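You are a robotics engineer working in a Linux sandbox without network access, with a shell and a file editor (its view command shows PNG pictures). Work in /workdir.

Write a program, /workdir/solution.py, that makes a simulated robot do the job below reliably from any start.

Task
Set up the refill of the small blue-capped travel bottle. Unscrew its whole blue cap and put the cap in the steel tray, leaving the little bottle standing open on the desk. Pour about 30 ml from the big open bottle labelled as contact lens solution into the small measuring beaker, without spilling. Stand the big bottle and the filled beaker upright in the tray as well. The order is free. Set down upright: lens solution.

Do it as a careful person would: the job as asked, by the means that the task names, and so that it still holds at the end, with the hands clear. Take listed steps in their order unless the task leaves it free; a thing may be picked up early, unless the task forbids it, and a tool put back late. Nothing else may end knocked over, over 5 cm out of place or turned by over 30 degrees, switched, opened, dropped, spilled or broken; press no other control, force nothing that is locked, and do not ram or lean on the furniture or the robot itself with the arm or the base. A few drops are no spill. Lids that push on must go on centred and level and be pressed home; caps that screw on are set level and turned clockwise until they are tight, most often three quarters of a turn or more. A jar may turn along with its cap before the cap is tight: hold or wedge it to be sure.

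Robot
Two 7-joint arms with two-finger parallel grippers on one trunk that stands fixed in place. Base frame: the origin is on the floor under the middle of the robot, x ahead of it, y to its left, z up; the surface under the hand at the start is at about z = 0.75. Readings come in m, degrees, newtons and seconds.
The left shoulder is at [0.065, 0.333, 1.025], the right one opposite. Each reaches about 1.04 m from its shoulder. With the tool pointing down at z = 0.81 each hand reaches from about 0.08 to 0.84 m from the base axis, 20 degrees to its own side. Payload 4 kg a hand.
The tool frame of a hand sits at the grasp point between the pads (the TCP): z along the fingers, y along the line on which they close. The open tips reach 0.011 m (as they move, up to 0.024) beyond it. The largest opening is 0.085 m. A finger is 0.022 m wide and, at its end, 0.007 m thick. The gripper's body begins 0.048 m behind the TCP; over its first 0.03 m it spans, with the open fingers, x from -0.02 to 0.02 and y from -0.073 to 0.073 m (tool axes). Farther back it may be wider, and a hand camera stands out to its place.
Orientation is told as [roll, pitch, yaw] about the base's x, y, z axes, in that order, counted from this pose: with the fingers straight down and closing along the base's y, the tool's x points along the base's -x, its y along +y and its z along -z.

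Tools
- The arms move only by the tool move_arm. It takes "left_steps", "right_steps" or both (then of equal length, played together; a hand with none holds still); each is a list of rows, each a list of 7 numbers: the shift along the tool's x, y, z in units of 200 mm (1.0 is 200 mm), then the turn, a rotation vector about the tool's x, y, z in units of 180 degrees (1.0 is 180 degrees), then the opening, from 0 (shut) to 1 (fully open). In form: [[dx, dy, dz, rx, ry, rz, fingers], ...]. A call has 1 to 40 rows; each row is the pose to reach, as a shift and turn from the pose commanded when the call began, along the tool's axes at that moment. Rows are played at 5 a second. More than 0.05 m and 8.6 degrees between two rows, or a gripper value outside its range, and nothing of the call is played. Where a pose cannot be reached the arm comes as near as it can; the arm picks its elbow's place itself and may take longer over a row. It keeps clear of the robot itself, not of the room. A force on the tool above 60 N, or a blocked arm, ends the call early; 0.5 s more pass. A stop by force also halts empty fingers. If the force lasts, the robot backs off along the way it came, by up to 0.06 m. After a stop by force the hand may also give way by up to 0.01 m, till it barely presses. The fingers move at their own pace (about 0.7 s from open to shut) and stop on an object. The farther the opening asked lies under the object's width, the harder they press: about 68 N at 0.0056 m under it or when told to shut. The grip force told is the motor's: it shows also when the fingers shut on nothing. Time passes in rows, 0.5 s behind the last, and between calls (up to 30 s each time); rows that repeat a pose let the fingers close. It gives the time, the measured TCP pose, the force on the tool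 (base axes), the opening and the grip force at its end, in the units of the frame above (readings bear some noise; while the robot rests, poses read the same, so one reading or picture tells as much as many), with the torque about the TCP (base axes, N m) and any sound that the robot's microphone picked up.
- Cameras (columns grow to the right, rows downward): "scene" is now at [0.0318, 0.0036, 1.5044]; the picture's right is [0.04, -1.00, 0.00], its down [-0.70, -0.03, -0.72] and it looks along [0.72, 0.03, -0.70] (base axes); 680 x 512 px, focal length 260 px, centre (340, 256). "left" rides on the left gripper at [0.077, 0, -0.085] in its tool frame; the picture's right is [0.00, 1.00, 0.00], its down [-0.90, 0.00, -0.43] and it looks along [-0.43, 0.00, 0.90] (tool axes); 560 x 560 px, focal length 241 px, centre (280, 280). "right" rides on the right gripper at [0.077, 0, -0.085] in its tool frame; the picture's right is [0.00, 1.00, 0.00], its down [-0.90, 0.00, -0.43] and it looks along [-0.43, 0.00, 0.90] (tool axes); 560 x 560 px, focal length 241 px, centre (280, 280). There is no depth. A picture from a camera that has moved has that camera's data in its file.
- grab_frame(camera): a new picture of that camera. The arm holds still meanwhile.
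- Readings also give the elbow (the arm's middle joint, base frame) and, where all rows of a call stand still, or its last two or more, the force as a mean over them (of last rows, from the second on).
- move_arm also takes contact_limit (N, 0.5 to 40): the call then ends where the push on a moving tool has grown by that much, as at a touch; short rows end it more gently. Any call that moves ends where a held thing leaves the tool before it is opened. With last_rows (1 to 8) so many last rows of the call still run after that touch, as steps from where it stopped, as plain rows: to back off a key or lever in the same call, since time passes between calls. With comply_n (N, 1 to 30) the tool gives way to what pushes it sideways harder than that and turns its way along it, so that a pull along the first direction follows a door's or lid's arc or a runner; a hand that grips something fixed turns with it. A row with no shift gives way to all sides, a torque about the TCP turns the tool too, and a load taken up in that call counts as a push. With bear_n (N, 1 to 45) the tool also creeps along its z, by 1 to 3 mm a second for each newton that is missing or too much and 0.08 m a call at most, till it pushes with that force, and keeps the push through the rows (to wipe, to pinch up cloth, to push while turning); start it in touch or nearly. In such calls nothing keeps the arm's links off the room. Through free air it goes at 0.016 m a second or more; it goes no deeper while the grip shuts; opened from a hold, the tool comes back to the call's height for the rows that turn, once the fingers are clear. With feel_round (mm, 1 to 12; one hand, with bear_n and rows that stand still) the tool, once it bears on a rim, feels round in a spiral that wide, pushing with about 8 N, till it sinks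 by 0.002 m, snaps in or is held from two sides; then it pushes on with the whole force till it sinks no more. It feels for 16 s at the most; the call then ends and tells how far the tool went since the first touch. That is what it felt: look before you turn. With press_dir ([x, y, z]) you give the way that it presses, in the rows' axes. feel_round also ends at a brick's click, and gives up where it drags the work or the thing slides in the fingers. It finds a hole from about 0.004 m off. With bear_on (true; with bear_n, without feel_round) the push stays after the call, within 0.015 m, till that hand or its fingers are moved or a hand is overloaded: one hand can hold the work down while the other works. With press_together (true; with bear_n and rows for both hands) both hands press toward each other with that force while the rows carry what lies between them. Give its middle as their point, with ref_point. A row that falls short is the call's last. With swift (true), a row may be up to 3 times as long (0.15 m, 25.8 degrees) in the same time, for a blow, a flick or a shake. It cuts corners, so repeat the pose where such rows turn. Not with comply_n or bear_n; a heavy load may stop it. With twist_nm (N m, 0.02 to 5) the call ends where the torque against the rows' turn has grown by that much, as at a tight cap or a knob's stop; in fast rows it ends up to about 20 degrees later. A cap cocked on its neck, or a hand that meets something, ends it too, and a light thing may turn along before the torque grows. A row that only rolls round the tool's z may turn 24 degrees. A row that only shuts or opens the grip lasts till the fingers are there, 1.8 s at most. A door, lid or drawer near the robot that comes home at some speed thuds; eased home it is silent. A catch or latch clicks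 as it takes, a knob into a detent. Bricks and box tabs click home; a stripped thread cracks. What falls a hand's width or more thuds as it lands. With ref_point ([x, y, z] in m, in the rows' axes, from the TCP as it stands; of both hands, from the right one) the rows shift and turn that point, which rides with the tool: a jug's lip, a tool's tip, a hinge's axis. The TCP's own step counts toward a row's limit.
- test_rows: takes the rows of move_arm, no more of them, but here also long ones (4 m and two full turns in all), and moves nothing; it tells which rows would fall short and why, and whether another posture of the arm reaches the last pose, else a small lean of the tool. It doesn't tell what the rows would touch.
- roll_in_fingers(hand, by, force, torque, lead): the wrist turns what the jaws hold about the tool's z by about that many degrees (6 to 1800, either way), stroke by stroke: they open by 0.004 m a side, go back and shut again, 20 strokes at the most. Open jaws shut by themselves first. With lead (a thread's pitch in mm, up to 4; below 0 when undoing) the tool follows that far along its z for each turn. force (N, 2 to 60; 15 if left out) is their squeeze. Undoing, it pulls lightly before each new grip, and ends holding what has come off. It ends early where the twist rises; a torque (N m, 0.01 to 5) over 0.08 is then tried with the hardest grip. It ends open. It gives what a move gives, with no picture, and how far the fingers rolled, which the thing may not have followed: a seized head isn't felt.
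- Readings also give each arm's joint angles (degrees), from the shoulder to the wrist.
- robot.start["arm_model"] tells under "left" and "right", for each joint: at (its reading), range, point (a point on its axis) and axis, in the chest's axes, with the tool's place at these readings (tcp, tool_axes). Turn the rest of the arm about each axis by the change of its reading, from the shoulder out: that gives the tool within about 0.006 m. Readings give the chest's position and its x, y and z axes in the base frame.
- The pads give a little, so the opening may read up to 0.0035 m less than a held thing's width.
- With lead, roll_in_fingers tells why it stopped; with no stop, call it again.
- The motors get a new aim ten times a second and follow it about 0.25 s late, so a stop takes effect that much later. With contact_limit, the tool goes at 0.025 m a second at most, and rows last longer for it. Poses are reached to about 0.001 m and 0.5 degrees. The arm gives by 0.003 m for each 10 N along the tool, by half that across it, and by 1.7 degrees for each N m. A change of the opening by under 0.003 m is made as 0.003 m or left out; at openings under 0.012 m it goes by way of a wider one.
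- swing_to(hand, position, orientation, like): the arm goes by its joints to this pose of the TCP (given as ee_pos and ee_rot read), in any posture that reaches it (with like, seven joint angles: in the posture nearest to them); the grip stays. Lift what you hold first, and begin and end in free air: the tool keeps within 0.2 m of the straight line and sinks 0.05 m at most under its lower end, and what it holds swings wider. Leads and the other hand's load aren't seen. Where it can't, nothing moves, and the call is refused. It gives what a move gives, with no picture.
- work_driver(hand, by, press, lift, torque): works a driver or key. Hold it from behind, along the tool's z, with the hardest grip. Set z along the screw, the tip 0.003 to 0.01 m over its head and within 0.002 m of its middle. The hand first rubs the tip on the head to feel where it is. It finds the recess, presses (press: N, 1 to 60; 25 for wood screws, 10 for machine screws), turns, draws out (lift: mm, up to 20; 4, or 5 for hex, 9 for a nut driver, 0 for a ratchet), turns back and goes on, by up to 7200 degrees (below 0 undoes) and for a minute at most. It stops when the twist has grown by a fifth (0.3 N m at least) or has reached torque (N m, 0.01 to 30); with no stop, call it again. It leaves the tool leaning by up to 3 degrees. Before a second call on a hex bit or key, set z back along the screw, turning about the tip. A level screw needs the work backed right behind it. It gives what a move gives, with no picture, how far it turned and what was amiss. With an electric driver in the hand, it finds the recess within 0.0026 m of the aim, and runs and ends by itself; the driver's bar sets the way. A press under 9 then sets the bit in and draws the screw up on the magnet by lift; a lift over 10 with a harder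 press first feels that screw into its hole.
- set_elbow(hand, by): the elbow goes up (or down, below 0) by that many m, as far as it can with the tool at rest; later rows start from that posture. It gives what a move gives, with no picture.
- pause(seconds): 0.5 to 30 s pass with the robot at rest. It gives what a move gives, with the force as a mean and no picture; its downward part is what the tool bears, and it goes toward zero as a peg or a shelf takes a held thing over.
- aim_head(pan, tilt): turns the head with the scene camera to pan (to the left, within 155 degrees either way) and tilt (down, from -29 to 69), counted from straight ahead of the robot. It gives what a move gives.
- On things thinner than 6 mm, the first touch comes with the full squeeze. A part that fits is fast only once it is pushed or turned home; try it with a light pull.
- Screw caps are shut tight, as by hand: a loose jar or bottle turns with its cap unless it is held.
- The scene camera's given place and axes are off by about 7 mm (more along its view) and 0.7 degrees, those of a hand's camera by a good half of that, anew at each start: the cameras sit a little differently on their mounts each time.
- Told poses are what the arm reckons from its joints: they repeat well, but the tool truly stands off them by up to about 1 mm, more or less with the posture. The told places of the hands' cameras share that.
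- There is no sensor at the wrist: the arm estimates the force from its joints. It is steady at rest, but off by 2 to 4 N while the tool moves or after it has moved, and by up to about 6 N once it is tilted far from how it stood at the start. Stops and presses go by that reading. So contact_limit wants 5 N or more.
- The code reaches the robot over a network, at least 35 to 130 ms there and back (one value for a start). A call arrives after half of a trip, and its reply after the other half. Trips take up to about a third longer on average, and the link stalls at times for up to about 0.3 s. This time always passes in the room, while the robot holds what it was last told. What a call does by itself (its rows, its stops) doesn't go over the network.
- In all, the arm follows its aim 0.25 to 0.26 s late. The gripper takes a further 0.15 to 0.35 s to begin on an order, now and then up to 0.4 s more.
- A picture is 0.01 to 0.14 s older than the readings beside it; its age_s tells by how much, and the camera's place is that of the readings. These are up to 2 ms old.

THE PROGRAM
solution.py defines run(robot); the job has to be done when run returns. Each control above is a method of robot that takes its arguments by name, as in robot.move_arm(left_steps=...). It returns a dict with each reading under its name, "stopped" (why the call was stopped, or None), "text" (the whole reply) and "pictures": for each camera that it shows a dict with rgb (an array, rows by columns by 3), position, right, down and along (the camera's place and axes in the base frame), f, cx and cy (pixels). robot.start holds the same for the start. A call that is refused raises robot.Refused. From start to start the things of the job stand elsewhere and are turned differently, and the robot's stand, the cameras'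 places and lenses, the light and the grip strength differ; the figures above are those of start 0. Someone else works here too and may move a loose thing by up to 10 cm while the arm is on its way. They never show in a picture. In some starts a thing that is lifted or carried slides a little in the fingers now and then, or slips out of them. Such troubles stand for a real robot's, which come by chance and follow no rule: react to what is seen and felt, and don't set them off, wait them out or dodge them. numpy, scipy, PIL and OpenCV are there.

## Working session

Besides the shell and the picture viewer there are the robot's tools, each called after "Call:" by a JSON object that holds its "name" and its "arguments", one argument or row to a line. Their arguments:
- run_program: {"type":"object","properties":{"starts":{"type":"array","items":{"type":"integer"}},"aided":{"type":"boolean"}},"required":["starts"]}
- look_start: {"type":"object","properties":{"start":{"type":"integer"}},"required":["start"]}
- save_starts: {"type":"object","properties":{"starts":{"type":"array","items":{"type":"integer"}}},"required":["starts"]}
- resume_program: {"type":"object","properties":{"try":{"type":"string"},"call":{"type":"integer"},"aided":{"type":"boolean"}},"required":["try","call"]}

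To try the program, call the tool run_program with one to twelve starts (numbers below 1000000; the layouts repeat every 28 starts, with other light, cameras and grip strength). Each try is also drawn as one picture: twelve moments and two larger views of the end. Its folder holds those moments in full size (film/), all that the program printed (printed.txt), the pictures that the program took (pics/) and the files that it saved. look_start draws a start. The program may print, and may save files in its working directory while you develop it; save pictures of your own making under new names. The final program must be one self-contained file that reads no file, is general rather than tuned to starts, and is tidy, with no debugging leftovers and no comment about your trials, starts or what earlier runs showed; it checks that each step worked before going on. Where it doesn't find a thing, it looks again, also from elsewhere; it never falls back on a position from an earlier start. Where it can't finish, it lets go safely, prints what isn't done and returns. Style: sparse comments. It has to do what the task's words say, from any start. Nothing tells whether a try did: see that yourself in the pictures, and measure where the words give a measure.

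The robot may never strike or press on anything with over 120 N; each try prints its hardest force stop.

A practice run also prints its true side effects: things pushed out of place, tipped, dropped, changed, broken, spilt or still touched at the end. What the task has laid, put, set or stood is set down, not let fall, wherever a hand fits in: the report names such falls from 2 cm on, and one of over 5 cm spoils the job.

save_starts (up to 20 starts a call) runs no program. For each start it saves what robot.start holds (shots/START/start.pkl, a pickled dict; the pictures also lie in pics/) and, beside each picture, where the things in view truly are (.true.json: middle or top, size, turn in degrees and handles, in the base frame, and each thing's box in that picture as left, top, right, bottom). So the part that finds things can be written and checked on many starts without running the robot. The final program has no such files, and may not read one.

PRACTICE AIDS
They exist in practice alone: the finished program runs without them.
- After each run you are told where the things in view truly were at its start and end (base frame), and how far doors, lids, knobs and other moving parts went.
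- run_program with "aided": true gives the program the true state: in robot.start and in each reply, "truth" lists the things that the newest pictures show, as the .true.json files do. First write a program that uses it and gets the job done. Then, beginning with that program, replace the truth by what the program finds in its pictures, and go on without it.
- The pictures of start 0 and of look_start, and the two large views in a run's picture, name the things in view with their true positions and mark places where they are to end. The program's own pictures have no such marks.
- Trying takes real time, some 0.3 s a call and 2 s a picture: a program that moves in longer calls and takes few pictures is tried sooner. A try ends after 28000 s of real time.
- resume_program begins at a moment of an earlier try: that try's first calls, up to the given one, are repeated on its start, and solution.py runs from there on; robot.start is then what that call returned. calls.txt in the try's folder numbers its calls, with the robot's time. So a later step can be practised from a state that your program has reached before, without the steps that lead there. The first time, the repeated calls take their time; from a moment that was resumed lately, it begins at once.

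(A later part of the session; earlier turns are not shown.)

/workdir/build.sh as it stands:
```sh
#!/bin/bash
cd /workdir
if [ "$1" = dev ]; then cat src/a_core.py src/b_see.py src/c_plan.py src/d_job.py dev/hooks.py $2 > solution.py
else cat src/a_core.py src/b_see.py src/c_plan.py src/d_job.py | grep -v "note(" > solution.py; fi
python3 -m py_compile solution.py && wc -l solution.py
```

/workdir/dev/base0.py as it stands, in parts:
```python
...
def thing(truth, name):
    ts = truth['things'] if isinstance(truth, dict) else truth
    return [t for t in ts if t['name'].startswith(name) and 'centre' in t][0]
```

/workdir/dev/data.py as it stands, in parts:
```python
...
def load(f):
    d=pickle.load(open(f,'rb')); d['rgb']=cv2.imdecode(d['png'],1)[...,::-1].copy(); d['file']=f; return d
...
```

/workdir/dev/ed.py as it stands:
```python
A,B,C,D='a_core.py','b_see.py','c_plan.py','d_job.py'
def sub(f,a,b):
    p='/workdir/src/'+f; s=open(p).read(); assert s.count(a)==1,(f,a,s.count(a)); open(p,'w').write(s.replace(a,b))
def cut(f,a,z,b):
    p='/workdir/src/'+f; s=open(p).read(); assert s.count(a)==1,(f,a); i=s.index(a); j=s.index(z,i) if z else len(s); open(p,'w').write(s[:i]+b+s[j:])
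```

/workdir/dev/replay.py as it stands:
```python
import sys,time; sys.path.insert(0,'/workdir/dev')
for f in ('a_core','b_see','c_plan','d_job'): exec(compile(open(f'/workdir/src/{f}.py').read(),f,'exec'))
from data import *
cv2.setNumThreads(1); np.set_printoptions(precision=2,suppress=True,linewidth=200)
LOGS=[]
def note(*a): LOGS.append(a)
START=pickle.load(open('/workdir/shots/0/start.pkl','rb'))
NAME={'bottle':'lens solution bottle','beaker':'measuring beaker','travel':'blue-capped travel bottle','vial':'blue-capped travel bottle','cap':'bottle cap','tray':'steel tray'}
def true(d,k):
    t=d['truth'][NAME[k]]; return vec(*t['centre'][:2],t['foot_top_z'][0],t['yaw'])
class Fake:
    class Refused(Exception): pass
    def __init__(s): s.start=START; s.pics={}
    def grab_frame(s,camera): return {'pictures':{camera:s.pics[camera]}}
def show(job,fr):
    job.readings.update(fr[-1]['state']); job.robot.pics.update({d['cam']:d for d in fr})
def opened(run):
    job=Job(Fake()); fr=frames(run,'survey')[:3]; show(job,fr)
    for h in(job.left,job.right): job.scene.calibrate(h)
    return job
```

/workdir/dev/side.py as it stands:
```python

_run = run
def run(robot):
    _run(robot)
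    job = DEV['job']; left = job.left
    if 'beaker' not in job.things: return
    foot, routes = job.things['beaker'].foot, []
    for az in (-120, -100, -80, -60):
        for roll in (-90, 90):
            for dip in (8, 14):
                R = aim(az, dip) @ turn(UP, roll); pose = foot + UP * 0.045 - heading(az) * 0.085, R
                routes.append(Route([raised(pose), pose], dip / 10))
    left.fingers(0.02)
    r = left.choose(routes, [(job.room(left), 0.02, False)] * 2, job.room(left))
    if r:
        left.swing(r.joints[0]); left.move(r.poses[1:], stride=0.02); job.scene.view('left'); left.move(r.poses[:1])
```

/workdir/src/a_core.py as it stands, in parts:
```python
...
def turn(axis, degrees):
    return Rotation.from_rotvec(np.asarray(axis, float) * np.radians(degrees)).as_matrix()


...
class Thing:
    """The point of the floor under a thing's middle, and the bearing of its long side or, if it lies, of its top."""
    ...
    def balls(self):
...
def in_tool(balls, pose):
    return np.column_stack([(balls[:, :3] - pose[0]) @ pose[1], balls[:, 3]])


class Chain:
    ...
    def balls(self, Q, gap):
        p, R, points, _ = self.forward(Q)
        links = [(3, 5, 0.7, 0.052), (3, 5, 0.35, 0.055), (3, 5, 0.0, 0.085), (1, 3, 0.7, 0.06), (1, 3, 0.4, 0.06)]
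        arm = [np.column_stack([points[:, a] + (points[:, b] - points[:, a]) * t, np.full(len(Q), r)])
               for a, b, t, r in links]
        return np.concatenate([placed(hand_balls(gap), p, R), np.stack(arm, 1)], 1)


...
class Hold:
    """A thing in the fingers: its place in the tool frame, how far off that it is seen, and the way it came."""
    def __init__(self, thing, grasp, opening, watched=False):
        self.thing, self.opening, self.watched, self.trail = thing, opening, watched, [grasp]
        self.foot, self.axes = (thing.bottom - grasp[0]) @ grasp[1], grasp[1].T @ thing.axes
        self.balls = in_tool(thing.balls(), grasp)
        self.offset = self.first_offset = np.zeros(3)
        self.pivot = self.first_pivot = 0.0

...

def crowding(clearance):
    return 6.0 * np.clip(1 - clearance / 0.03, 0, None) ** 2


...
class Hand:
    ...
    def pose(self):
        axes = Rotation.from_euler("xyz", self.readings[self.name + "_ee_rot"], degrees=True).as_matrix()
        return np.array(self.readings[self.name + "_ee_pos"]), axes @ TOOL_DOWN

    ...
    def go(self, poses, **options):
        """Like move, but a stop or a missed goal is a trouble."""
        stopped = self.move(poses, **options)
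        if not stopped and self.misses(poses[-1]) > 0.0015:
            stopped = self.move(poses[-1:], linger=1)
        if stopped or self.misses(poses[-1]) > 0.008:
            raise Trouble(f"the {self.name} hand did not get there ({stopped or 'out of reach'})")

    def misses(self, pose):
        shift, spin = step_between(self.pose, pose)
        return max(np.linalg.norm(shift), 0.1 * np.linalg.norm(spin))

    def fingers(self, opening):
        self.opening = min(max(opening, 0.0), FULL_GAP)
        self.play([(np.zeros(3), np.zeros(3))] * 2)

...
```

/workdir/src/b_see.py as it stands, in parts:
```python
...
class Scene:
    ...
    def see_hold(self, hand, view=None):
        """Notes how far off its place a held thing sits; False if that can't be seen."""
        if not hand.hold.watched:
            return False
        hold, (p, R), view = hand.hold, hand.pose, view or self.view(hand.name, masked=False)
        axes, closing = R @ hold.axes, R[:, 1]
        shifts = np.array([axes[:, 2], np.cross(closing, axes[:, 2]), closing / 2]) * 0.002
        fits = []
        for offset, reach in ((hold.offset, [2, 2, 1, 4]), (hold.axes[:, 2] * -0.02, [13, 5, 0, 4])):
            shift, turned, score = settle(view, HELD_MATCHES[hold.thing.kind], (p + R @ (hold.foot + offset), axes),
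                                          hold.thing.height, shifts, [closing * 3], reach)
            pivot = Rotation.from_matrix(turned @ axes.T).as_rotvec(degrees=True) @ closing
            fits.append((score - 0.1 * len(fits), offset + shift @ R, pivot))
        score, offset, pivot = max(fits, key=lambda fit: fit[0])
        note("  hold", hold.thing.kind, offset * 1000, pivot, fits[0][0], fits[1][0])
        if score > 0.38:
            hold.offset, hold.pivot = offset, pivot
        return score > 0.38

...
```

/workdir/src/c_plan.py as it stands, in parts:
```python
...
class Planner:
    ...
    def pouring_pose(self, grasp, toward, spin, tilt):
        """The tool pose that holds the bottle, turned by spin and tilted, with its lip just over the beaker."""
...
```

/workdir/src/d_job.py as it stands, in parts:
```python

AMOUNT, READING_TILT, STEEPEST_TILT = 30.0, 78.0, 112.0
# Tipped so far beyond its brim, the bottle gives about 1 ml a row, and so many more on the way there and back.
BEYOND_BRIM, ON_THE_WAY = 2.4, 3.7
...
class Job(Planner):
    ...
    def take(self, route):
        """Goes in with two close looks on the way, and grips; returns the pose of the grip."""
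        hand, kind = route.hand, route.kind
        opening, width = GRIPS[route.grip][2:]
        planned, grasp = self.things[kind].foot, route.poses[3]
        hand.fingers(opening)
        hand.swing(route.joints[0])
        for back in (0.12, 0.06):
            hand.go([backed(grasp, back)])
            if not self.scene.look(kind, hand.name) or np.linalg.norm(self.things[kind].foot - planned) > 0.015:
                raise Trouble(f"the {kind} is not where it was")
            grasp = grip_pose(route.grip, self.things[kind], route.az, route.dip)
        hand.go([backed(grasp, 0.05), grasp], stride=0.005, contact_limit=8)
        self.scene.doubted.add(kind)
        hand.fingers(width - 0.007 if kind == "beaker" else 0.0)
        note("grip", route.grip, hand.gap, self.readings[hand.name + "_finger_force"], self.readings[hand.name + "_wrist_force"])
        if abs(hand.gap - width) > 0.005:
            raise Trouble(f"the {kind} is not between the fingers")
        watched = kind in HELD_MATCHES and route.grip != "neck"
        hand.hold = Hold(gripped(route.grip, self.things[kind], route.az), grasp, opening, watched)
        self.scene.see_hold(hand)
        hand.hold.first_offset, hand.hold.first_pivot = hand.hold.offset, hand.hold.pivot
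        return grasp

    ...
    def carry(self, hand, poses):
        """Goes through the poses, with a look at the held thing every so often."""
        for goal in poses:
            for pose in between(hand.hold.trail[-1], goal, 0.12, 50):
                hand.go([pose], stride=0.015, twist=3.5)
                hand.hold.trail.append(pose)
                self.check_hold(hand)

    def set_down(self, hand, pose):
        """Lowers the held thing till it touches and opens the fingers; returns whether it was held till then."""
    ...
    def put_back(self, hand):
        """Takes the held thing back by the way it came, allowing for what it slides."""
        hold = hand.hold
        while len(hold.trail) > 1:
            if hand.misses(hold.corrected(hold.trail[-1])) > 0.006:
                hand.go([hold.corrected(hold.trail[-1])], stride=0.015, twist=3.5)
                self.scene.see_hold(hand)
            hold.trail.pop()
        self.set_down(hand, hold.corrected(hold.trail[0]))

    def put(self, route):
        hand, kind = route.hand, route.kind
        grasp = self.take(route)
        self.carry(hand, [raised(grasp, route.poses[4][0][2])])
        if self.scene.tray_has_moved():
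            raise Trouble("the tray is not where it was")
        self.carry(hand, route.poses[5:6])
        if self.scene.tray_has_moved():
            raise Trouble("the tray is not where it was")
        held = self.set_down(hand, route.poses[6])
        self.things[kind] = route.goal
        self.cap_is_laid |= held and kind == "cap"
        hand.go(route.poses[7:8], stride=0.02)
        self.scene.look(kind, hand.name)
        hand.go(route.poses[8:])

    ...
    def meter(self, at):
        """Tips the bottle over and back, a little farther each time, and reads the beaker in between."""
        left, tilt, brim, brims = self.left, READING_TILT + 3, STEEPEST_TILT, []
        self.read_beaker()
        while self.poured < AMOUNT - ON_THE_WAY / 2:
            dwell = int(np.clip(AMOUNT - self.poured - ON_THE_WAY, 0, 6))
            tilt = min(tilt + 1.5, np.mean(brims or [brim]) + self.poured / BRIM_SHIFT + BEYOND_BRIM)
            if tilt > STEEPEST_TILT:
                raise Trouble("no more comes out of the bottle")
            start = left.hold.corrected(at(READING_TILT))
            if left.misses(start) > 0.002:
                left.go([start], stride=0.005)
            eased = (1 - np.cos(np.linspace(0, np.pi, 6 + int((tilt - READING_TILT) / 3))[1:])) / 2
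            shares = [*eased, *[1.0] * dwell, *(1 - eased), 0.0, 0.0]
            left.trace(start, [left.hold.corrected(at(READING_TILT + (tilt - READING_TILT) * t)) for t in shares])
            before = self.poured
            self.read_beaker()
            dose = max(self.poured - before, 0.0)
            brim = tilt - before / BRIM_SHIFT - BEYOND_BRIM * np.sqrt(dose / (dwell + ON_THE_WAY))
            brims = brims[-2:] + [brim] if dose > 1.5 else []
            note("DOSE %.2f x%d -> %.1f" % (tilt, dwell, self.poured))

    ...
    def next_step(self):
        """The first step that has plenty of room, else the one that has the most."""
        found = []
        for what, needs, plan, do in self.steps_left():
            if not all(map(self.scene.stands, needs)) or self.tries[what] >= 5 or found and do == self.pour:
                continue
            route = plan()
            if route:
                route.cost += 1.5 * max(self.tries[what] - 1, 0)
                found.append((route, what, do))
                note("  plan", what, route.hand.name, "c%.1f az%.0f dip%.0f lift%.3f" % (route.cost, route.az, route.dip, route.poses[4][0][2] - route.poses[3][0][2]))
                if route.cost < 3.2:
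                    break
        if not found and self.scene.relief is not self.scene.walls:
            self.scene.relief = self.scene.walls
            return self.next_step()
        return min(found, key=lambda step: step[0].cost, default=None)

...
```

```bash
cd /workdir/runs; for s in 102 109; do echo "== $s"; cat 024_start$s/log.txt | grep -v "^ \[\|gauge\|find beaker\|find vial\|find cap\|find travel\|tray 3\|tray check\|^stroke\|look\|pull\|> 0.0" | sed 's/stopped in row.*as muc//; s/the commanded.*//' | cut -c1-110 | awk '/hold/{k=$0; sub(/.*hold [a-z]* \[/,"",k); split(k,a," "); if((a[1]-p1)^2+(a[3]-p3)^2<4) next; p1=a[1]; p3=a[3]+0} {print}' | head -110; done
```

```text
== 102
find bottle None False [  0.705  -0.103   0.75  118.356] [0.665 0.799 0.599] 0.732
  plan unscrew the cap left c4.2 az-54 dip19 lift0.046
  plan stand the big bottle in the tray left c0.9 az-34 dip58 lift0.046
DO put bottle
[7 r 54s] [8 s 54s] find bottle 0.008 False [  0.707  -0.105   0.75  118.249] [0.823 0.622] 0.722
grip neck 0.025 61.7 [-0.4, 1.4, 4.6]
TROUBLE the left hand did not get there (stopped in row 3 (left hand): the held thing left the tool; 
find bottle 0.008 False [  0.7    -0.098   0.75  114.329] [0.744 0.79  0.606] 0.767
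  plan unscrew the cap left c4.0 az-54 dip24 lift0.046
  plan stand the big bottle in the tray left c1.2 az-34 dip58 lift0.046
DO put bottle
[14 r 107s] [15 s 107s] find bottle 0.008 False [  0.702  -0.101   0.75  113.766] [0.816 0.623] 0.72
grip neck 0.025 61.5 [-1.7, 0.0, 4.3]
down h [ 0.    -0.     0.006] [-1.5, -0.6, 2.7] 0.025
[19 r 126s] [20 s 126s] find bottle 0.008 False [ 0.478 -0.05   0.753 88.746] [0.563 0.479] 0.521
find bottle 0.008 False [ 0.477 -0.049  0.753 90.889] [0.587 0.584 0.538] 0.585
  plan unscrew the cap left c3.9 az-42 dip24 lift0.046
  plan stand the beaker in the tray left c1.1 az-13 dip70 lift0.046
DO put beaker
grip beaker 0.049 37.6 [-0.8, -0.5, 3.5]
down h [ 0.001 -0.     0.001] [-0.3, -1.4, 0.1] 0.049
find bottle 0.008 False [ 0.477 -0.048  0.753 91.408] [0.597 0.568 0.539] 0.582
  plan unscrew the cap left c3.8 az-54 dip19 lift0.046
DO uncap travel
grip travel 0.028 61.9 [-1.1, -0.3, 3.6]
[47 r 240s]   cap seen [ 2.  -0.5 -0. ] 1.045
off? None 0.022
cap down 3.397
down  [0.001 0.    0.006] [0.3, 0.5, 2.7] 0.022
down  [ 0.001  0.001 -0.002] [0.1, 1.5, 8.7] 0.027
find bottle 0.008 False [ 0.478 -0.051  0.753 90.464] [0.379 0.58  0.539] 0.56
  plan pour 30 ml left c2.0 az-89 dip14 lift0.040
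DO pour bottle
grip body 0.043 60.9 [2.4, -0.9, 4.3]
DOSE 82.50 x6 -> 0.4
DOSE 84.00 x6 -> 0.4
  hold bottle [-1.875  0.5   -7.52 ] 3.375 0.645 0.615
DOSE 85.50 x6 -> 0.4
TROUBLE the bottle has slid in the fingers
[71 l 435s]   hold bottle [-6.482  0.75  -8.432] 3.375 0.946 0.847
down h [-0.     0.     0.002] [-0.7, -1.0, 2.4] 0.043
find bottle 0.008 False [ 0.478 -0.05   0.753 90.581] [0.607 0.59  0.559] 0.598
  plan pour 30 ml left c2.0 az-89 dip14 lift0.040
DO pour bottle
grip body 0.043 60.2 [-1.4, -1.3, 0.1]
[79 l 481s]   hold bottle [ 0.183  0.5   -1.334] -2.25 1.074 0.974
DOSE 82.50 x6 -> 0.9
DOSE 84.00 x6 -> 0.9
  hold bottle [-2.239  0.625 -6.914] 2.625 0.763 0.595
DOSE 85.50 x6 -> 0.9
DOSE 87.00 x6 -> 0.9
DOSE 88.50 x6 -> 0.9
DOSE 90.00 x6 -> 0.4
DOSE 91.50 x6 -> 0.9
  hold bottle [ -4.419   0.625 -11.523] 6.375 0.835 0.741
TROUBLE the bottle has slid in the fingers
[96 l 546s]   hold bottle [-11.391   0.5   -12.619] 7.125 0.602 0.251
[97 l 548s]   hold bottle [-11.813   0.5   -16.379] 12.375 0.873 0.386
down h [ 0.    -0.     0.002] [1.3, -0.7, 2.3] 0.043
find bottle 0.008 False [ 0.478 -0.047  0.753 90.578] [0.613 0.617 0.549] 0.615
  plan pour 30 ml left c3.4 az-89 dip14 lift0.040
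DO pour bottle
grip body 0.043 60.7 [0.9, -1.4, 2.1]
[106 l 604s]   hold bottle [ 1.032  0.75  -2.061] -2.25 1.111 1.011
[107 l 605s]   hold bottle [-35.659   0.375   9.921] -3.0 0.16 0.953
TROUBLE the bottle has slid in the fingers
down h [-0.    -0.     0.078] [0.5, -3.0, 4.0] 0.025
down h [-0.    -0.     0.078] [0.0, -2.2, 4.3] 0.025
down h [-0.     0.     0.078] [-1.0, -1.1, 4.3] 0.025
find bottle 0.008 False [ 0.477 -0.055  0.753 91.425] [0.629 0.601 0.553] 0.615
  plan pour 30 ml left c5.0 az-89 dip14 lift0.040
DO pour bottle
[113 r 646s] [114 s 646s] find bottle 0.008 False [ 0.479 -0.057  0.753 91.049] [0.528 0.574] 0.551
grip body 0.043 60.7 [2.4, -0.5, 1.5]
[115 l 652s]   hold bottle [3.15  0.375 5.398] -0.75 1.087 0.987
DOSE 82.50 x6 -> 0.9
DOSE 84.00 x6 -> 0.9
DOSE 85.50 x6 -> 0.9
DOSE 87.00 x6 -> 0.4
DOSE 88.50 x6 -> 0.4
DOSE 90.00 x6 -> 0.9
  hold bottle [1.392 0.375 3.518] 0.0 0.81 0.71
DOSE 91.50 x6 -> 0.4
DOSE 93.00 x6 -> 0.4
  hold bottle [-0.483  0.625 -2.971] 5.625 0.777 0.581
TROUBLE the bottle has slid in the fingers
[134 l 726s]   hold bottle [ 0.003  0.5   -5.154] 8.25 0.824 0.73
[135 l 731s]   hold bottle [-6.3    0.625 -8.735] 10.5 1.013 0.913
down h [ 0.    -0.001  0.001] [-0.8, -0.8, 2.4] 0.043
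find bottle 0.008 False [ 0.481 -0.05   0.753 91.605] [0.639 0.601 0.561] 0.62
  plan pour 30 ml left c6.3 az-88 dip14 lift0.040
DO pour bottle
grip body 0.043 60.5 [0.5, -0.9, 0.2]
[143 l 784s]   hold bottle [ 1.396  0.125 -2.667] -1.875 1.081 0.981
[146 l 791s]   hold bottle [-2.906  0.625 -6.49 ] 1.125 0.981 0.882
DOSE 82.50 x6 -> 5.1
DOSE 84.00 x6 -> 5.1
  hold bottle [-8.303  0.625 -6.432] 1.5 0.738 0.623
TROUBLE the bottle has slid in the fingers
[154 l 816s]   hold bottle [-8.729  0.625 -4.007] -2.25 0.675 0.38
down h [ 0.    -0.     0.005] [0.0, -0.1, 2.1] 0.043
find bottle 0.008 False [ 0.481 -0.047  0.753 91.225] [0.628 0.587 0.517] 0.607
[163 l 864s] 
== 109
find bottle None False [ 0.606 -0.337  0.75  78.863] [0.801 0.818 0.6  ] 0.809
  plan unscrew the cap left c3.1 az28 dip19 lift0.046
DO uncap travel
grip travel 0.028 67.8 [-6.1, 2.6, 1.1]
[9 l 66s]   hold travel [-1.36  -0.125 -1.647] 9.375 1.169 1.069
[13 l 76s]   hold travel [-1.019  0.125  0.88 ] 4.875 1.159 1.059
[15 r 88s]   cap seen [ 1.25 -1.5   0.  ] 1.04
off? None 0.025
cap down 2.845
down  [ 0.001 -0.     0.006] [-1.0, 0.0, -0.7] 0.025
TROUBLE the left hand did not get there (stopped in row 5 (left hand): the held thing left the tool; 
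find bottle 0.008 False [ 0.606 -0.337  0.75  76.92 ] [0.83  0.801 0.595] 0.816
  plan stand the little bottle on its spot right c1.1 az162 dip22 lift0.046
DO put vial
grip travel 0.028 67.5 [0.2, -0.8, -2.2]
down  [ 0.     0.    -0.001] [-2.9, -2.8, -0.9] 0.028
find bottle 0.008 False [ 0.606 -0.337  0.75  78.52 ] [0.805 0.806 0.595] 0.805
  plan stand the big bottle in the tray right c1.0 az-0 dip90 lift0.046
DO put bottle
grip neck 0.025 67.4 [-1.0, -2.0, 3.0]
down  [0.    0.    0.008] [-1.2, -0.3, -0.1] 0.025
find bottle 0.008 False [ 0.504 -0.108  0.753 89.023] [0.88  0.454 0.575] 0.727
  plan stand the beaker in the tray left c0.8 az-19 dip70 lift0.046
DO put beaker
grip beaker 0.049 58.7 [-2.3, -0.5, 1.1]
[43 l 402s]   hold beaker [ 1.025 -0.     0.107] 0.75 1.206 1.106
TROUBLE the left hand did not get there (stopped in row 4 (left hand): the held thing left the tool; 
down h [0.001 0.001 0.037] [-1.0, -0.8, 3.3] 0.043
down h [0.001 0.001 0.035] [-0.4, -0.6, 2.1] 0.042
down h [ 0.001 -0.     0.03 ] [-1.9, -0.8, 2.9] 0.043
find bottle 0.008 False [ 0.505 -0.108  0.753 90.14 ] [0.88  0.453 0.57 ] 0.725
  plan stand the beaker in the tray right c1.1 az35 dip55 lift0.046
DO put beaker
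grip beaker 0.049 52.8 [-2.0, -2.3, -1.8]
down  [ 0.    -0.     0.001] [-2.3, -3.3, -0.4] 0.049
find bottle 0.008 False [ 0.505 -0.108  0.753 89.005] [0.856 0.47  0.56 ] 0.708
  plan pour 30 ml left c2.1 az-91 dip14 lift0.040
DO pour bottle
grip body 0.043 66.5 [-0.3, -0.9, 1.3]
[69 l 556s]   hold bottle [-5.82  -0.125 -1.641] 0.375 1.031 0.931
[71 l 562s]   hold bottle [-5.576 -0.125 -3.763] 3.75 0.794 0.694
[72 l 563s]   hold bottle [-6.791 -0.25   0.663] -2.625 0.73 0.654
DOSE 82.50 x6 -> 0.9
  hold bottle [-5.576 -0.25  -3.763] 3.75 0.757 0.657
DOSE 84.00 x6 -> 0.9
  hold bottle [-6.244 -0.25  -1.277] 0.375 0.739 0.666
DOSE 85.50 x6 -> 0.9
  hold bottle [-6.791 -0.25   0.663] -2.625 0.711 0.664
DOSE 87.00 x6 -> 0.9
TROUBLE the bottle has slid in the fingers
[79 l 595s]   hold bottle [-5.515 -0.25  -3.52 ] 3.375 0.82 0.72
[80 l 597s]   hold bottle [-6.002 -0.25  -1.338] 0.0 0.851 0.737
[82 l 602s]   hold bottle [-12.127  -0.125  -0.068] 0.75 1.012 0.912
down h [-0.001  0.     0.001] [-1.3, -1.0, 2.7] 0.043
find bottle 0.008 False [ 0.506 -0.105  0.753 88.798] [0.912 0.526 0.612] 0.762
  plan pour 30 ml left c1.8 az-91 dip14 lift0.040
DO pour bottle
grip body 0.043 66.5 [0.7, 0.0, 2.8]
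[89 l 653s]   hold bottle [ 0.183 -0.5   -1.334] -2.625 1.106 1.006
DOSE 82.50 x6 -> 0.9
  hold bottle [-1.814 -0.5   -8.308] 6.0 0.699 0.705
DOSE 84.00 x6 -> 0.9
DOSE 85.50 x6 -> 0.9
  hold bottle [ -4.844  -0.5   -10.129] 6.75 0.778 0.679
TROUBLE the bottle has slid in the fingers
[105 l 700s]   hold bottle [ -7.45   -0.25  -12.313] 9.0 0.946 0.356
[106 l 702s]   hold bottle [-12.116  -0.125 -16.561] 4.125 0.46 0.343
down h [-0.    -0.001  0.009] [0.1, -0.9, 1.7] 0.043
find bottle 0.008 False [ 0.507 -0.124  0.753 88.747] [0.868 0.464 0.575] 0.721
  plan pour 30 ml left c3.3 az-91 dip14 lift0.040
DO pour bottle
grip body 0.043 66.6 [-0.2, 1.7, 0.9]
[112 l 748s]   hold bottle [ 0.85  -0.375 -1.758] -2.25 1.117 1.017
DOSE 82.50 x6 -> 0.9
DOSE 84.00 x6 -> 0.4
DOSE 85.50 x6 -> 0.4
DOSE 87.00 x6 -> 0.9
DOSE 88.50 x6 -> 0.9
DOSE 90.00 x6 -> 0.4
DOSE 91.50 x6 -> 3.5
  hold bottle [-1.149 -0.25  -4.609] 0.375 0.726 0.617
DOSE 92.72 x6 -> 12.9
DOSE 93.29 x6 -> 14.5
DOSE 93.86 x6 -> 19.7
DOSE 94.55 x6 -> 25.5
DOSE 95.35 x0 -> 31.8
[134 l 838s]   hold bottle [-3.754 -0.125 -8.855] 4.125 0.96 0.853
down h [0.    0.    0.003] [-1.7, 0.0, 2.4] 0.043
find bottle 0.008 False [ 0.507 -0.12   0.753 87.263] [0.823 0.512 0.604] 0.713
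[140 l 873s] 
```

```bash
cd /workdir/runs; python3 - <<'E'
import glob,re
out={}
for f in sorted(glob.glob('01[2-9]_*/log.txt')+glob.glob('024_*/log.txt')):
    t=open(f).read(); d=re.findall(r'DOSE ([\d.]+)(?: x(\d))? -> ([\d.]+)',t)
    w=[(float(a),float(c)) for a,b,c in d if float(c)>2]
    if w and 'slid' not in t: out[f.split('/')[0]]=w[0]
print(sorted((v,k[9:]) for k,v in out.items()))
E
grep -h DOSE 024_start47/log.txt 024_start75/log.txt | tr '\n' ';'
```

```text
[((89.5, 3.0), '79'), ((91.2, 4.1), '33'), ((91.2, 5.6), '31'), ((91.2, 7.7), '28'), ((91.5, 3.5), '89'), ((91.5, 3.5), '99'), ((91.5, 4.1), '101'), ((91.5, 5.6), '85'), ((91.5, 6.7), '97'), ((91.5, 10.3), '86'), ((92.9, 5.6), '42'), ((92.9, 7.7), '66'), ((92.9, 9.3), '50'), ((92.9, 10.8), '67'), ((92.9, 15.7), '35'), ((93.0, 4.1), '84'), ((93.0, 7.7), '98'), ((93.0, 10.8), '103'), ((93.0, 10.8), '92'), ((93.0, 13.5), '96'), ((94.5, 8.8), '100'), ((94.5, 11.9), '90'), ((94.6, 3.5), '3'), ((94.6, 11.9), '48'), ((96.3, 20.9), '88')]
DOSE 82.50 x6 -> 0.0;DOSE 84.00 x6 -> 0.0;DOSE 85.50 x6 -> 0.0;DOSE 87.00 x6 -> 0.0;DOSE 88.50 x6 -> 0.0;DOSE 90.00 x6 -> 0.0;DOSE 82.50 x6 -> 0.0;DOSE 84.00 x6 -> 0.0;DOSE 85.50 x6 -> 0.0;DOSE 87.00 x6 -> 0.0;DOSE 88.50 x6 -> 0.0;DOSE 90.00 x6 -> 0.0;DOSE 91.50 x6 -> 8.8;DOSE 92.13 x6 -> 19.7;DOSE 92.70 x6 -> 31.8;DOSE 82.50 x6 -> 0.4;DOSE 84.00 x6 -> 0.4;DOSE 85.50 x6 -> 0.9;DOSE 87.00 x6 -> 0.4;DOSE 88.50 x6 -> 0.4;DOSE 90.00 x6 -> 0.4;DOSE 91.50 x6 -> 6.7;DOSE 92.34 x6 -> 16.6;DOSE 92.91 x6 -> 27.2;DOSE 93.50 x0 -> 32.4;
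```

```bash
cd /workdir/dev; python3 - <<'E'
from ed import *
cut(A,'''        self.balls = in_tool(thing.balls(), grasp)
''','def crowding','''        self.balls, self.offset = in_tool(thing.balls(), grasp), np.zeros(3)
        self.pivot = self.first_pivot = 0.0

    def take_as_seen(self):
        self.foot, self.offset, self.first_pivot = self.foot + self.offset, np.zeros(3), self.pivot

    def has_slid(self):
        return np.linalg.norm(self.offset) > (0.015 if self.thing.kind == "bottle" else 0.008)

    def corrected(self, pose):
        """The pose that makes up for how far the thing's top has slid."""
        return pose[0] - pose[1] @ self.offset, pose[1]

    def righted(self, pose):
        """Like corrected, but also makes up for a clear pivoting of the tall bottle between the fingers."""
        pivot, top = self.pivot - self.first_pivot, self.foot + self.axes[:, 2] * self.thing.height
        R = pose[1] @ turn((0, 1, 0), -pivot * (abs(pivot) > 3 and self.thing.kind == "bottle"))
        return self.corrected((pose[0] + (pose[1] - R) @ top, R))


''')
sub(B,"(hold.offset, [2, 2, 1, 4])","(hold.offset, [4, 4, 1, 6])")
sub(D,"        hand.hold.first_offset, hand.hold.first_pivot = hand.hold.offset, hand.hold.pivot\n","        hand.hold.take_as_seen()\n")
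sub(D,"hand.go([pose], stride=0.015, twist=3.5)","hand.go([hand.hold.corrected(pose)], stride=0.015, twist=3.5)")
cut(D,"            if hand.misses(hold.corrected(hold.trail[-1]))","    def put(self","""            if hand.misses(hold.righted(hold.trail[-1])) > 0.006:
                hand.go([hold.righted(hold.trail[-1])], stride=0.015, twist=3.5)
                self.scene.see_hold(hand)
            hold.trail.pop()
        self.set_down(hand, hold.righted(hold.trail[0]))

""")
sub(D,"AMOUNT, READING_TILT, STEEPEST_TILT = 30.0, 78.0, 112.0","AMOUNT, READING_TILT, FIRST_TILT, STEEPEST_TILT = 30.0, 78.0, 87.0, 112.0")
sub(D,"self.left, READING_TILT + 3, STEEPEST_TILT, []","self.left, FIRST_TILT - 1.5, STEEPEST_TILT, []")
sub(D,"dwell = int(np.clip(AMOUNT - self.poured - ON_THE_WAY, 0, 6))","dwell = int(np.clip(AMOUNT - self.poured - ON_THE_WAY, 0, 6 * (brim < STEEPEST_TILT)))")
sub(D,'''        grasp = self.take(route)

        def at(tilt):
            return self.pouring_pose(grasp, route.toward''','''        grasp = self.take(route)
        as_seen = self.things["bottle"].foot - grasp[1] @ self.left.hold.foot, grasp[1]

        def at(tilt):
            return self.pouring_pose(as_seen, route.toward''')
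sub(D,"self.tries[what] >= 5","self.tries[what] >= 10")
E
cd ..; cat > dev/u7.py <<'E'
exec(open('/workdir/dev/replay.py').read())
job=Job(Fake())
for run,ns in (('024_start109',(68,69,70,71,72,73,74,75,76,77,78,79,80,82,89,100,103,104,105,106)),('024_start102',(93,94,95,96,97,134,135,153,154))):
  for n in ns:
    d=load(f'/workdir/runs/{run}/d{n:03d}.pkl'); h=d['holds'].get('left')
    if not h: continue
    show(job,[d]); job.scene.mounts=d['mounts']; p,R=job.left.pose
    H=job.left.hold=Hold(Thing('bottle',np.zeros(3)),job.left.pose,.085,True); H.foot,H.axes,H.offset=h['foot'],h['axes'],h['offset']
    t=time.time(); job.scene.see_hold(job.left); t=time.time()-t
    top=p+R@(H.foot+H.offset+H.axes[:,2]*.212); v=((top-np.array(d['truth'][NAME['bottle']]['centre']))@R)@H.axes
    print(run,n,(H.offset@H.axes*1000).round(1),'pivot %.1f true %.1f'%(H.pivot,-np.degrees(np.arctan2(v[0],v[2]))),np.round(LOGS[-1][-2:],2),'%.2fs'%t)
E
python3 dev/u7.py
```

```text
024_start109 68 [-1.   0.1  1. ] pivot -2.2 true -0.4 [1.04 0.94] 0.27s
024_start109 69 [-3.   0.1 -5.2] pivot 0.4 true 0.8 [1.03 0.93] 0.26s
024_start109 70 [-2.5  0.3 -5.5] pivot -0.4 true 0.4 [0.86 0.72] 0.26s
024_start109 71 [-5.   0.1 -4.5] pivot 3.7 true 1.4 [0.79 0.69] 0.26s
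024_start109 72 [-1.   0.3 -6.7] pivot -2.6 true -0.3 [0.73 0.65] 0.20s
024_start109 73 [-1.   0.3 -6.7] pivot -2.6 true -0.3 [0.73 0.66] 0.22s
024_start109 74 [-2.2  0.3 -6. ] pivot -0.4 true 0.2 [0.74 0.67] 0.23s
024_start109 75 [-5.   0.3 -4.5] pivot 3.7 true 1.6 [0.76 0.66] 0.22s
024_start109 76 [-2.7  0.3 -5.7] pivot 0.4 true 0.0 [0.74 0.67] 0.22s
024_start109 77 [-1.   0.3 -6.7] pivot -2.6 true -0.2 [0.71 0.66] 0.22s
024_start109 78 [-0.7  0.3 -7. ] pivot -3.0 true -1.0 [0.72 0.68] 0.22s
024_start109 79 [-4.7  0.3 -4.5] pivot 3.4 true 1.7 [0.82 0.72] 0.21s
024_start109 80 [-2.7  0.3 -5.5] pivot 0.0 true 0.2 [0.85 0.74] 0.21s
024_start109 82 [ -3.    0.1 -11.7] pivot 0.7 true 0.2 [1.01 0.91] 0.22s
024_start109 89 [-1.2  0.5  0.5] pivot -2.6 true -1.0 [1.11 1.01] 0.21s
024_start109 100 [-11.    0.5  -2.3] pivot 6.8 true 7.3 [0.78 0.68] 0.21s
024_start109 103 [-11.5   0.3  -2. ] pivot 7.9 true 7.7 [0.89 0.79] 0.22s
024_start109 104 [-11.5   0.5  -1.5] pivot 7.9 true 7.3 [1.04 0.93] 0.22s
024_start109 105 [-13.8   0.3  -4.3] pivot 9.0 true 9.1 [0.95 0.36] 0.21s
024_start109 106 [-20.2   0.  -11. ] pivot 12.7 true 13.1 [0.91 0.34] 0.23s
024_start102 93 [-7.5 -0.6 -0.2] pivot 3.0 true 3.5 [0.77 0.67] 0.21s
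024_start102 94 [-12.3  -0.6  -1.5] pivot 6.4 true 7.1 [0.83 0.74] 0.24s
024_start102 95 [-12.5  -0.8  -1.3] pivot 7.1 true 7.4 [0.72 0.27] 0.24s
024_start102 96 [-18.5  -0.5  -7.5] pivot 12.0 true 11.6 [0.85 0.25] 0.22s
024_start102 97 [-18.8  -0.5  -7.5] pivot 12.4 true 12.4 [0.87 0.39] 0.25s
024_start102 134 [-5.  -0.5  1.2] pivot 8.2 true 7.2 [0.82 0.73] 0.23s
024_start102 135 [-10.   -0.6  -4. ] pivot 10.5 true 10.7 [1.01 0.91] 0.19s
024_start102 153 [-4.  -0.6 -9. ] pivot -5.6 true -1.8 [0.63 0.62] 0.19s
024_start102 154 [-6.  -0.6 -7.5] pivot -2.2 true -0.8 [0.68 0.38] 0.22s
```

```bash
cd /workdir; ./build.sh dev dev/side.py
```

```text
1664 solution.py
```

Call:
{"name": "run_program", "arguments": {
  "starts": [102,109,7,47,75,101,46,93,67,79],
  "aided": true
}}

```text
start 102: the program ran to its end; ended at 515 s after 263 calls; force stops 0; side effects: none; picture: runs/025_start102/film.png
truly, at the start (base frame, m): blue-capped travel bottle middle [0.804, 0.097, 0.79], turned -80.0 degrees; steel tray top [0.447, 0.0, 0.753], turned -92.0 degrees; lens solution bottle middle [0.705, -0.106, 0.856], turned 118.0 degrees; measuring beaker middle [0.716, 0.32, 0.781], turned 85.0 degrees; steel tray middle [0.447, 0.0, 0.759], turned -90.0 degrees
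truly, at the end (base frame, m): blue-capped travel bottle middle [0.801, 0.1, 0.79], turned -80.0 degrees; steel tray top [0.447, 0.0, 0.753], turned -92.0 degrees; lens solution bottle middle [0.476, -0.054, 0.86], turned 90.0 degrees; measuring beaker middle [0.429, 0.083, 0.785], turned 86.0 degrees; steel tray middle [0.447, 0.0, 0.759], turned -90.0 degrees; blue flip lid middle [0.411, -0.083, 0.776], turned to -0.0 degrees (shut 0.0, open 150.0); bottle cap middle [0.411, -0.083, 0.764], turned -62.0 degrees
truly, parts that move: blue flip lid turns from 0 (shut) to 150 (open) degrees: -0 at the start, -0 to 3 on the way, -0 at the end; pump head slides from 0 (shut) to 13 (open) mm: -0 at the start, -0 to -0 on the way, -0 at the end; pink flip lid turns from 0 (shut) to 150 (open) degrees: -0 at the start, -0 to -0 on the way, -0 at the end
Trouble: the bottle has slid in the fingers
The beaker holds about 33 ml.

start 109: the program ran to its end; ended at 465 s after 230 calls; force stops 0; side effects: none; picture: runs/025_start109/film.png
truly, at the start (base frame, m): blue-capped travel bottle middle [0.835, 0.045, 0.79], turned -80.0 degrees; steel tray top [0.476, -0.05, 0.753], turned -92.0 degrees; lens solution bottle middle [0.606, -0.339, 0.856], turned 79.0 degrees; measuring beaker middle [0.708, 0.111, 0.781], turned 96.0 degrees; steel tray middle [0.476, -0.05, 0.759], turned -90.0 degrees
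truly, at the end (base frame, m): blue-capped travel bottle middle [0.832, 0.043, 0.79], turned -79.0 degrees; steel tray top [0.476, -0.05, 0.753], turned -92.0 degrees; lens solution bottle middle [0.506, -0.103, 0.86], turned 92.0 degrees; measuring beaker middle [0.46, 0.03, 0.785], turned 96.0 degrees; steel tray middle [0.476, -0.05, 0.759], turned -90.0 degrees; blue flip lid middle [0.449, -0.111, 0.765], turned to -0.0 degrees (shut 0.0, open 150.0); bottle cap middle [0.441, -0.12, 0.766], turned 140.0 degrees
truly, parts that move: blue flip lid turns from 0 (shut) to 150 (open) degrees: -0 at the start, -0 to 0.5 on the way, -0 at the end; pump head slides from 0 (shut) to 13 (open) mm: -0 at the start, -0 to -0 on the way, -0 at the end
The beaker holds about 29 ml.

start 7: the program ran to its end; ended at 565 s after 281 calls; force stops 0; side effects: none; picture: runs/025_start7/film.png
truly, at the start (base frame, m): blue-capped travel bottle middle [0.829, 0.128, 0.79], turned -80.0 degrees; steel tray top [0.47, 0.033, 0.753], turned -92.0 degrees; lens solution bottle middle [0.692, -0.119, 0.856], turned -71.0 degrees; measuring beaker middle [0.632, 0.179, 0.781], turned -32.0 degrees; steel tray middle [0.47, 0.033, 0.759], turned -90.0 degrees; funnel middle [0.65, 0.479, 0.781], turned -50.0 degrees
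truly, at the end (base frame, m): blue-capped travel bottle middle [0.829, 0.127, 0.79], turned -83.0 degrees; steel tray top [0.47, 0.033, 0.753], turned -92.0 degrees; lens solution bottle middle [0.493, -0.027, 0.86], turned -91.0 degrees; measuring beaker middle [0.449, 0.112, 0.785], turned -31.0 degrees; steel tray middle [0.47, 0.033, 0.759], turned -90.0 degrees; blue flip lid middle [0.429, -0.047, 0.776], turned to -0.0 degrees (shut 0.0, open 150.0); bottle cap middle [0.43, -0.048, 0.764], turned -129.0 degrees
truly, parts that move: blue flip lid turns from 0 (shut) to 150 (open) degrees: -0 at the start, -0 to -0 on the way, -0 at the end; pump head slides from 0 (shut) to 13 (open) mm: -0 at the start, -0 to -0 on the way, -0 at the end
Trouble: the right hand did not get there (stopped in row 3 (right hand): the held thing left the tool; the commanded pose is now the measured one)
Trouble: the bottle has slid in the fingers
The beaker holds about 31 ml.

start 47: the program ran to its end; ended at 456 s after 235 calls; force stops 0; side effects: none; picture: runs/025_start47/film.png
truly, at the start (base frame, m): blue-capped travel bottle middle [0.929, 0.056, 0.79], turned -80.0 degrees; steel tray top [0.57, -0.04, 0.753], turned -92.0 degrees; lens solution bottle middle [0.849, -0.227, 0.856], turned -14.0 degrees; measuring beaker middle [0.688, 0.266, 0.781], turned -123.0 degrees; steel tray middle [0.57, -0.04, 0.759], turned -90.0 degrees; screw pump middle [0.639, -0.017, 0.772], turned 29.0 degrees; pump head middle [0.702, -0.135, 0.764], slid to -0.0 (shut 0.0, open 0.013)
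truly, at the end (base frame, m): blue-capped travel bottle middle [0.921, 0.059, 0.79], turned -93.0 degrees; steel tray top [0.57, -0.04, 0.753], turned -92.0 degrees; lens solution bottle middle [0.59, -0.098, 0.86], turned -91.0 degrees; measuring beaker middle [0.55, 0.036, 0.785], turned -123.0 degrees; steel tray middle [0.57, -0.04, 0.759], turned -90.0 degrees; screw pump middle [0.639, -0.017, 0.772], turned 29.0 degrees; blue flip lid middle [0.524, -0.133, 0.776], turned to -0.0 degrees (shut 0.0, open 150.0); bottle cap middle [0.524, -0.133, 0.764], turned -70.0 degrees; pump head middle [0.702, -0.135, 0.764], slid to -0.0 (shut 0.0, open 0.013)
truly, parts that move: pump head slides from 0 (shut) to 13 (open) mm: -0 at the start, -0 to -0 on the way, -0 at the end; blue flip lid turns from 0 (shut) to 150 (open) degrees: -0 at the start, -0 to 0.3 on the way, -0 at the end; pink flip lid turns from 0 (shut) to 150 (open) degrees: -0 at the start, -0 to -0 on the way, -0 at the end
The beaker holds about 28 ml.

start 75: the program ran to its end; ended at 702 s after 338 calls; force stops 0; side effects: none; picture: runs/025_start75/film.png
truly, at the start (base frame, m): blue-capped travel bottle middle [0.929, 0.056, 0.79], turned -80.0 degrees; steel tray top [0.57, -0.04, 0.753], turned -92.0 degrees; lens solution bottle middle [0.849, -0.227, 0.856], turned -14.0 degrees; measuring beaker middle [0.688, 0.266, 0.781], turned -123.0 degrees; steel tray middle [0.57, -0.04, 0.759], turned -90.0 degrees
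truly, at the end (base frame, m): blue-capped travel bottle middle [0.905, 0.062, 0.79], turned -68.0 degrees; steel tray top [0.57, -0.04, 0.753], turned -92.0 degrees; lens solution bottle middle [0.591, -0.104, 0.86], turned -89.0 degrees; measuring beaker middle [0.547, 0.036, 0.785], turned -124.0 degrees; steel tray middle [0.57, -0.04, 0.759], turned -90.0 degrees; blue flip lid middle [0.525, -0.088, 0.776], turned to -0.0 degrees (shut 0.0, open 150.0); bottle cap middle [0.525, -0.088, 0.764], turned -29.0 degrees; screw pump middle [0.68, 0.0, 0.768], turned -148.0 degrees; pump head middle [0.751, -0.113, 0.764], slid to -0.0 (shut 0.0, open 0.013)
truly, parts that move: blue flip lid turns from 0 (shut) to 150 (open) degrees: -0 at the start, -0 to 1.3 on the way, -0 at the end; pump head slides from 0 (shut) to 13 (open) mm: -0 at the start, -0 to -0 on the way, -0 at the end; top desk drawer slides from 0 (shut) to 390 (open) mm: 0 at the start, 0 to 0 on the way, 0 at the end
Trouble: the left hand did not get there (stopped in row 7 (left hand): the held thing left the tool; the commanded pose is now the measured one)
Trouble: the right hand did not get there (stopped in row 3 (right hand): the held thing left the tool; the commanded pose is now the measured one)
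Trouble: the right hand did not get there (stopped in row 3 (right hand): the held thing left the tool; the commanded pose is now the measured one)
Trouble: the beaker is not where it was
The beaker holds about 31 ml.

start 101: the program ran to its end; ended at 602 s after 306 calls; force stops 0; side effects: none; picture: runs/025_start101/film.png
truly, at the start (base frame, m): blue-capped travel bottle middle [0.879, 0.218, 0.79], turned -80.0 degrees; steel tray top [0.52, 0.123, 0.753], turned -92.0 degrees; lens solution bottle middle [0.936, 0.071, 0.856], turned -71.0 degrees; measuring beaker middle [0.891, 0.302, 0.781], turned 65.0 degrees; steel tray middle [0.52, 0.123, 0.759], turned -90.0 degrees
truly, at the end (base frame, m): blue-capped travel bottle middle [0.876, 0.216, 0.79], turned -78.0 degrees; steel tray top [0.521, 0.123, 0.753], turned -92.0 degrees; lens solution bottle middle [0.543, 0.056, 0.86], turned -94.0 degrees; measuring beaker middle [0.504, 0.197, 0.785], turned 37.0 degrees; steel tray middle [0.521, 0.123, 0.759], turned -90.0 degrees; blue flip lid middle [0.479, 0.033, 0.776], turned to -0.0 degrees (shut 0.0, open 150.0); bottle cap middle [0.479, 0.033, 0.764], turned 10.0 degrees; funnel middle [0.7, 0.529, 0.781], turned -50.0 degrees
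truly, parts that move: blue flip lid turns from 0 (shut) to 150 (open) degrees: -0 at the start, -0 to -0 on the way, -0 at the end; pump head slides from 0 (shut) to 13 (open) mm: -0 at the start, -0 to -0 on the way, -0 at the end; pink flip lid turns from 0 (shut) to 150 (open) degrees: -0 at the start, -0 to -0 on the way, -0 at the end
Trouble: the bottle has slid in the fingers
Trouble: the left hand did not get there (stopped in row 4 (left hand): the held thing left the tool; the commanded pose is now the measured one)
Trouble: the left hand did not get there (stopped in row 3 (left hand): the held thing left the tool; the commanded pose is now the measured one)
The beaker holds about 30 ml.

start 46: the program ran to its end; ended at 616 s after 301 calls; force stops 0; side effects: none; picture: runs/025_start46/film.png
truly, at the start (base frame, m): blue-capped travel bottle middle [0.798, 0.11, 0.79], turned -85.0 degrees; steel tray top [0.447, 0.0, 0.753], turned -92.0 degrees; lens solution bottle middle [0.705, -0.106, 0.856], turned 118.0 degrees; measuring beaker middle [0.716, 0.32, 0.781], turned 85.0 degrees; steel tray middle [0.447, 0.0, 0.759], turned -90.0 degrees
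truly, at the end (base frame, m): blue-capped travel bottle middle [0.795, 0.113, 0.79], turned -85.0 degrees; steel tray top [0.447, 0.0, 0.753], turned -92.0 degrees; lens solution bottle middle [0.48, -0.068, 0.86], turned 94.0 degrees; measuring beaker middle [0.432, 0.075, 0.785], turned 80.0 degrees; steel tray middle [0.447, 0.0, 0.759], turned -90.0 degrees; blue flip lid middle [0.412, -0.094, 0.776], turned to -0.0 degrees (shut 0.0, open 150.0); bottle cap middle [0.412, -0.094, 0.764], turned -29.0 degrees
truly, parts that move: blue flip lid turns from 0 (shut) to 150 (open) degrees: -0 at the start, -0 to -0 on the way, -0 at the end; pump head slides from 0 (shut) to 13 (open) mm: -0 at the start, -0 to -0 on the way, -0 at the end; pink flip lid turns from 0 (shut) to 150 (open) degrees: -0 at the start, -0 to -0 on the way, -0 at the end
Trouble: the beaker is not where it was
Trouble: the bottle has slid in the fingers
The beaker holds about 29 ml.

start 93: the program ran to its end; ended at 580 s after 276 calls; force stops 0; side effects: none; picture: runs/025_start93/film.png
truly, at the start (base frame, m): blue-capped travel bottle middle [0.829, 0.129, 0.79], turned -80.0 degrees; steel tray top [0.47, 0.033, 0.753], turned -92.0 degrees; lens solution bottle middle [0.6, -0.184, 0.856], turned -34.0 degrees; measuring beaker middle [0.556, 0.275, 0.781], turned 52.0 degrees; steel tray middle [0.47, 0.033, 0.759], turned -90.0 degrees
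truly, at the end (base frame, m): blue-capped travel bottle middle [0.828, 0.129, 0.79], turned 111.0 degrees; steel tray top [0.47, 0.033, 0.753], turned -92.0 degrees; lens solution bottle middle [0.494, -0.025, 0.86], turned -93.0 degrees; measuring beaker middle [0.447, 0.115, 0.785], turned 52.0 degrees; steel tray middle [0.47, 0.033, 0.759], turned -90.0 degrees; blue flip lid middle [0.43, -0.051, 0.776], turned to -0.0 degrees (shut 0.0, open 150.0)
truly, parts that move: blue flip lid turns from 0 (shut) to 150 (open) degrees: -0 at the start, -0 to -0 on the way, -0 at the end; pump head slides from 0 (shut) to 13 (open) mm: -0 at the start, -0 to -0 on the way, -0 at the end; pink flip lid turns from 0 (shut) to 150 (open) degrees: -0 at the start, -0 to -0 on the way, -0 at the end
Trouble: the left hand did not get there (stopped in row 6 (left hand): the held thing left the tool; the commanded pose is now the measured one)
The beaker holds about 33 ml.

start 67: the program ran to its end; ended at 450 s after 233 calls; force stops 0; side effects: none; picture: runs/025_start67/film.png
truly, at the start (base frame, m): blue-capped travel bottle middle [0.879, -0.081, 0.79], turned -80.0 degrees; steel tray top [0.52, -0.177, 0.753], turned -92.0 degrees; lens solution bottle middle [0.82, -0.021, 0.856], turned 102.0 degrees; measuring beaker middle [0.792, -0.24, 0.781], turned -50.0 degrees; steel tray middle [0.52, -0.177, 0.759], turned -90.0 degrees
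truly, at the end (base frame, m): blue-capped travel bottle middle [0.879, -0.081, 0.79], turned -79.0 degrees; steel tray top [0.52, -0.177, 0.753], turned -92.0 degrees; lens solution bottle middle [0.545, -0.242, 0.86], turned 90.0 degrees; measuring beaker middle [0.502, -0.105, 0.785], turned -82.0 degrees; blue flip lid middle [0.482, -0.188, 0.776], turned to -0.0 degrees (shut 0.0, open 150.0); bottle cap middle [0.482, -0.188, 0.764], turned -149.0 degrees; steel tray middle [0.52, -0.177, 0.759], turned -90.0 degrees; pump head middle [0.784, -0.133, 0.764], slid to -0.0 (shut 0.0, open 0.013); screw pump middle [0.745, -0.261, 0.767], turned -18.0 degrees
truly, parts that move: blue flip lid turns from 0 (shut) to 150 (open) degrees: -0 at the start, -0 to 2.9 on the way, -0 at the end; pump head slides from 0 (shut) to 13 (open) mm: -0 at the start, -0 to -0 on the way, -0 at the end
The beaker holds about 28 ml.

start 79: the program ran to its end; ended at 632 s after 293 calls; force stops 0; side effects: none; picture: runs/025_start79/film.png
truly, at the start (base frame, m): blue-capped travel bottle middle [0.867, 0.095, 0.79], turned -80.0 degrees; steel tray top [0.508, 0.0, 0.753], turned -92.0 degrees; lens solution bottle middle [0.836, -0.163, 0.856], turned -126.0 degrees; measuring beaker middle [0.856, 0.028, 0.781], turned -174.0 degrees; steel tray middle [0.508, 0.0, 0.759], turned -90.0 degrees
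truly, at the end (base frame, m): blue-capped travel bottle middle [0.868, 0.096, 0.79], turned 152.0 degrees; steel tray top [0.508, 0.0, 0.753], turned -92.0 degrees; lens solution bottle middle [0.531, -0.066, 0.86], turned -81.0 degrees; measuring beaker middle [0.494, 0.076, 0.785], turned 157.0 degrees; steel tray middle [0.508, 0.0, 0.759], turned -90.0 degrees; blue flip lid middle [0.47, -0.092, 0.776], turned to -0.0 degrees (shut 0.0, open 150.0); bottle cap middle [0.47, -0.092, 0.764], turned 95.0 degrees
truly, parts that move: blue flip lid turns from 0 (shut) to 150 (open) degrees: -0 at the start, -0 to -0 on the way, -0 at the end; pump head slides from 0 (shut) to 13 (open) mm: -0 at the start, -0 to -0 on the way, -0 at the end
Trouble: the left hand did not get there (stopped in row 7 (left hand): the held thing left the tool; the commanded pose is now the measured one)
The beaker holds about 28 ml.
```

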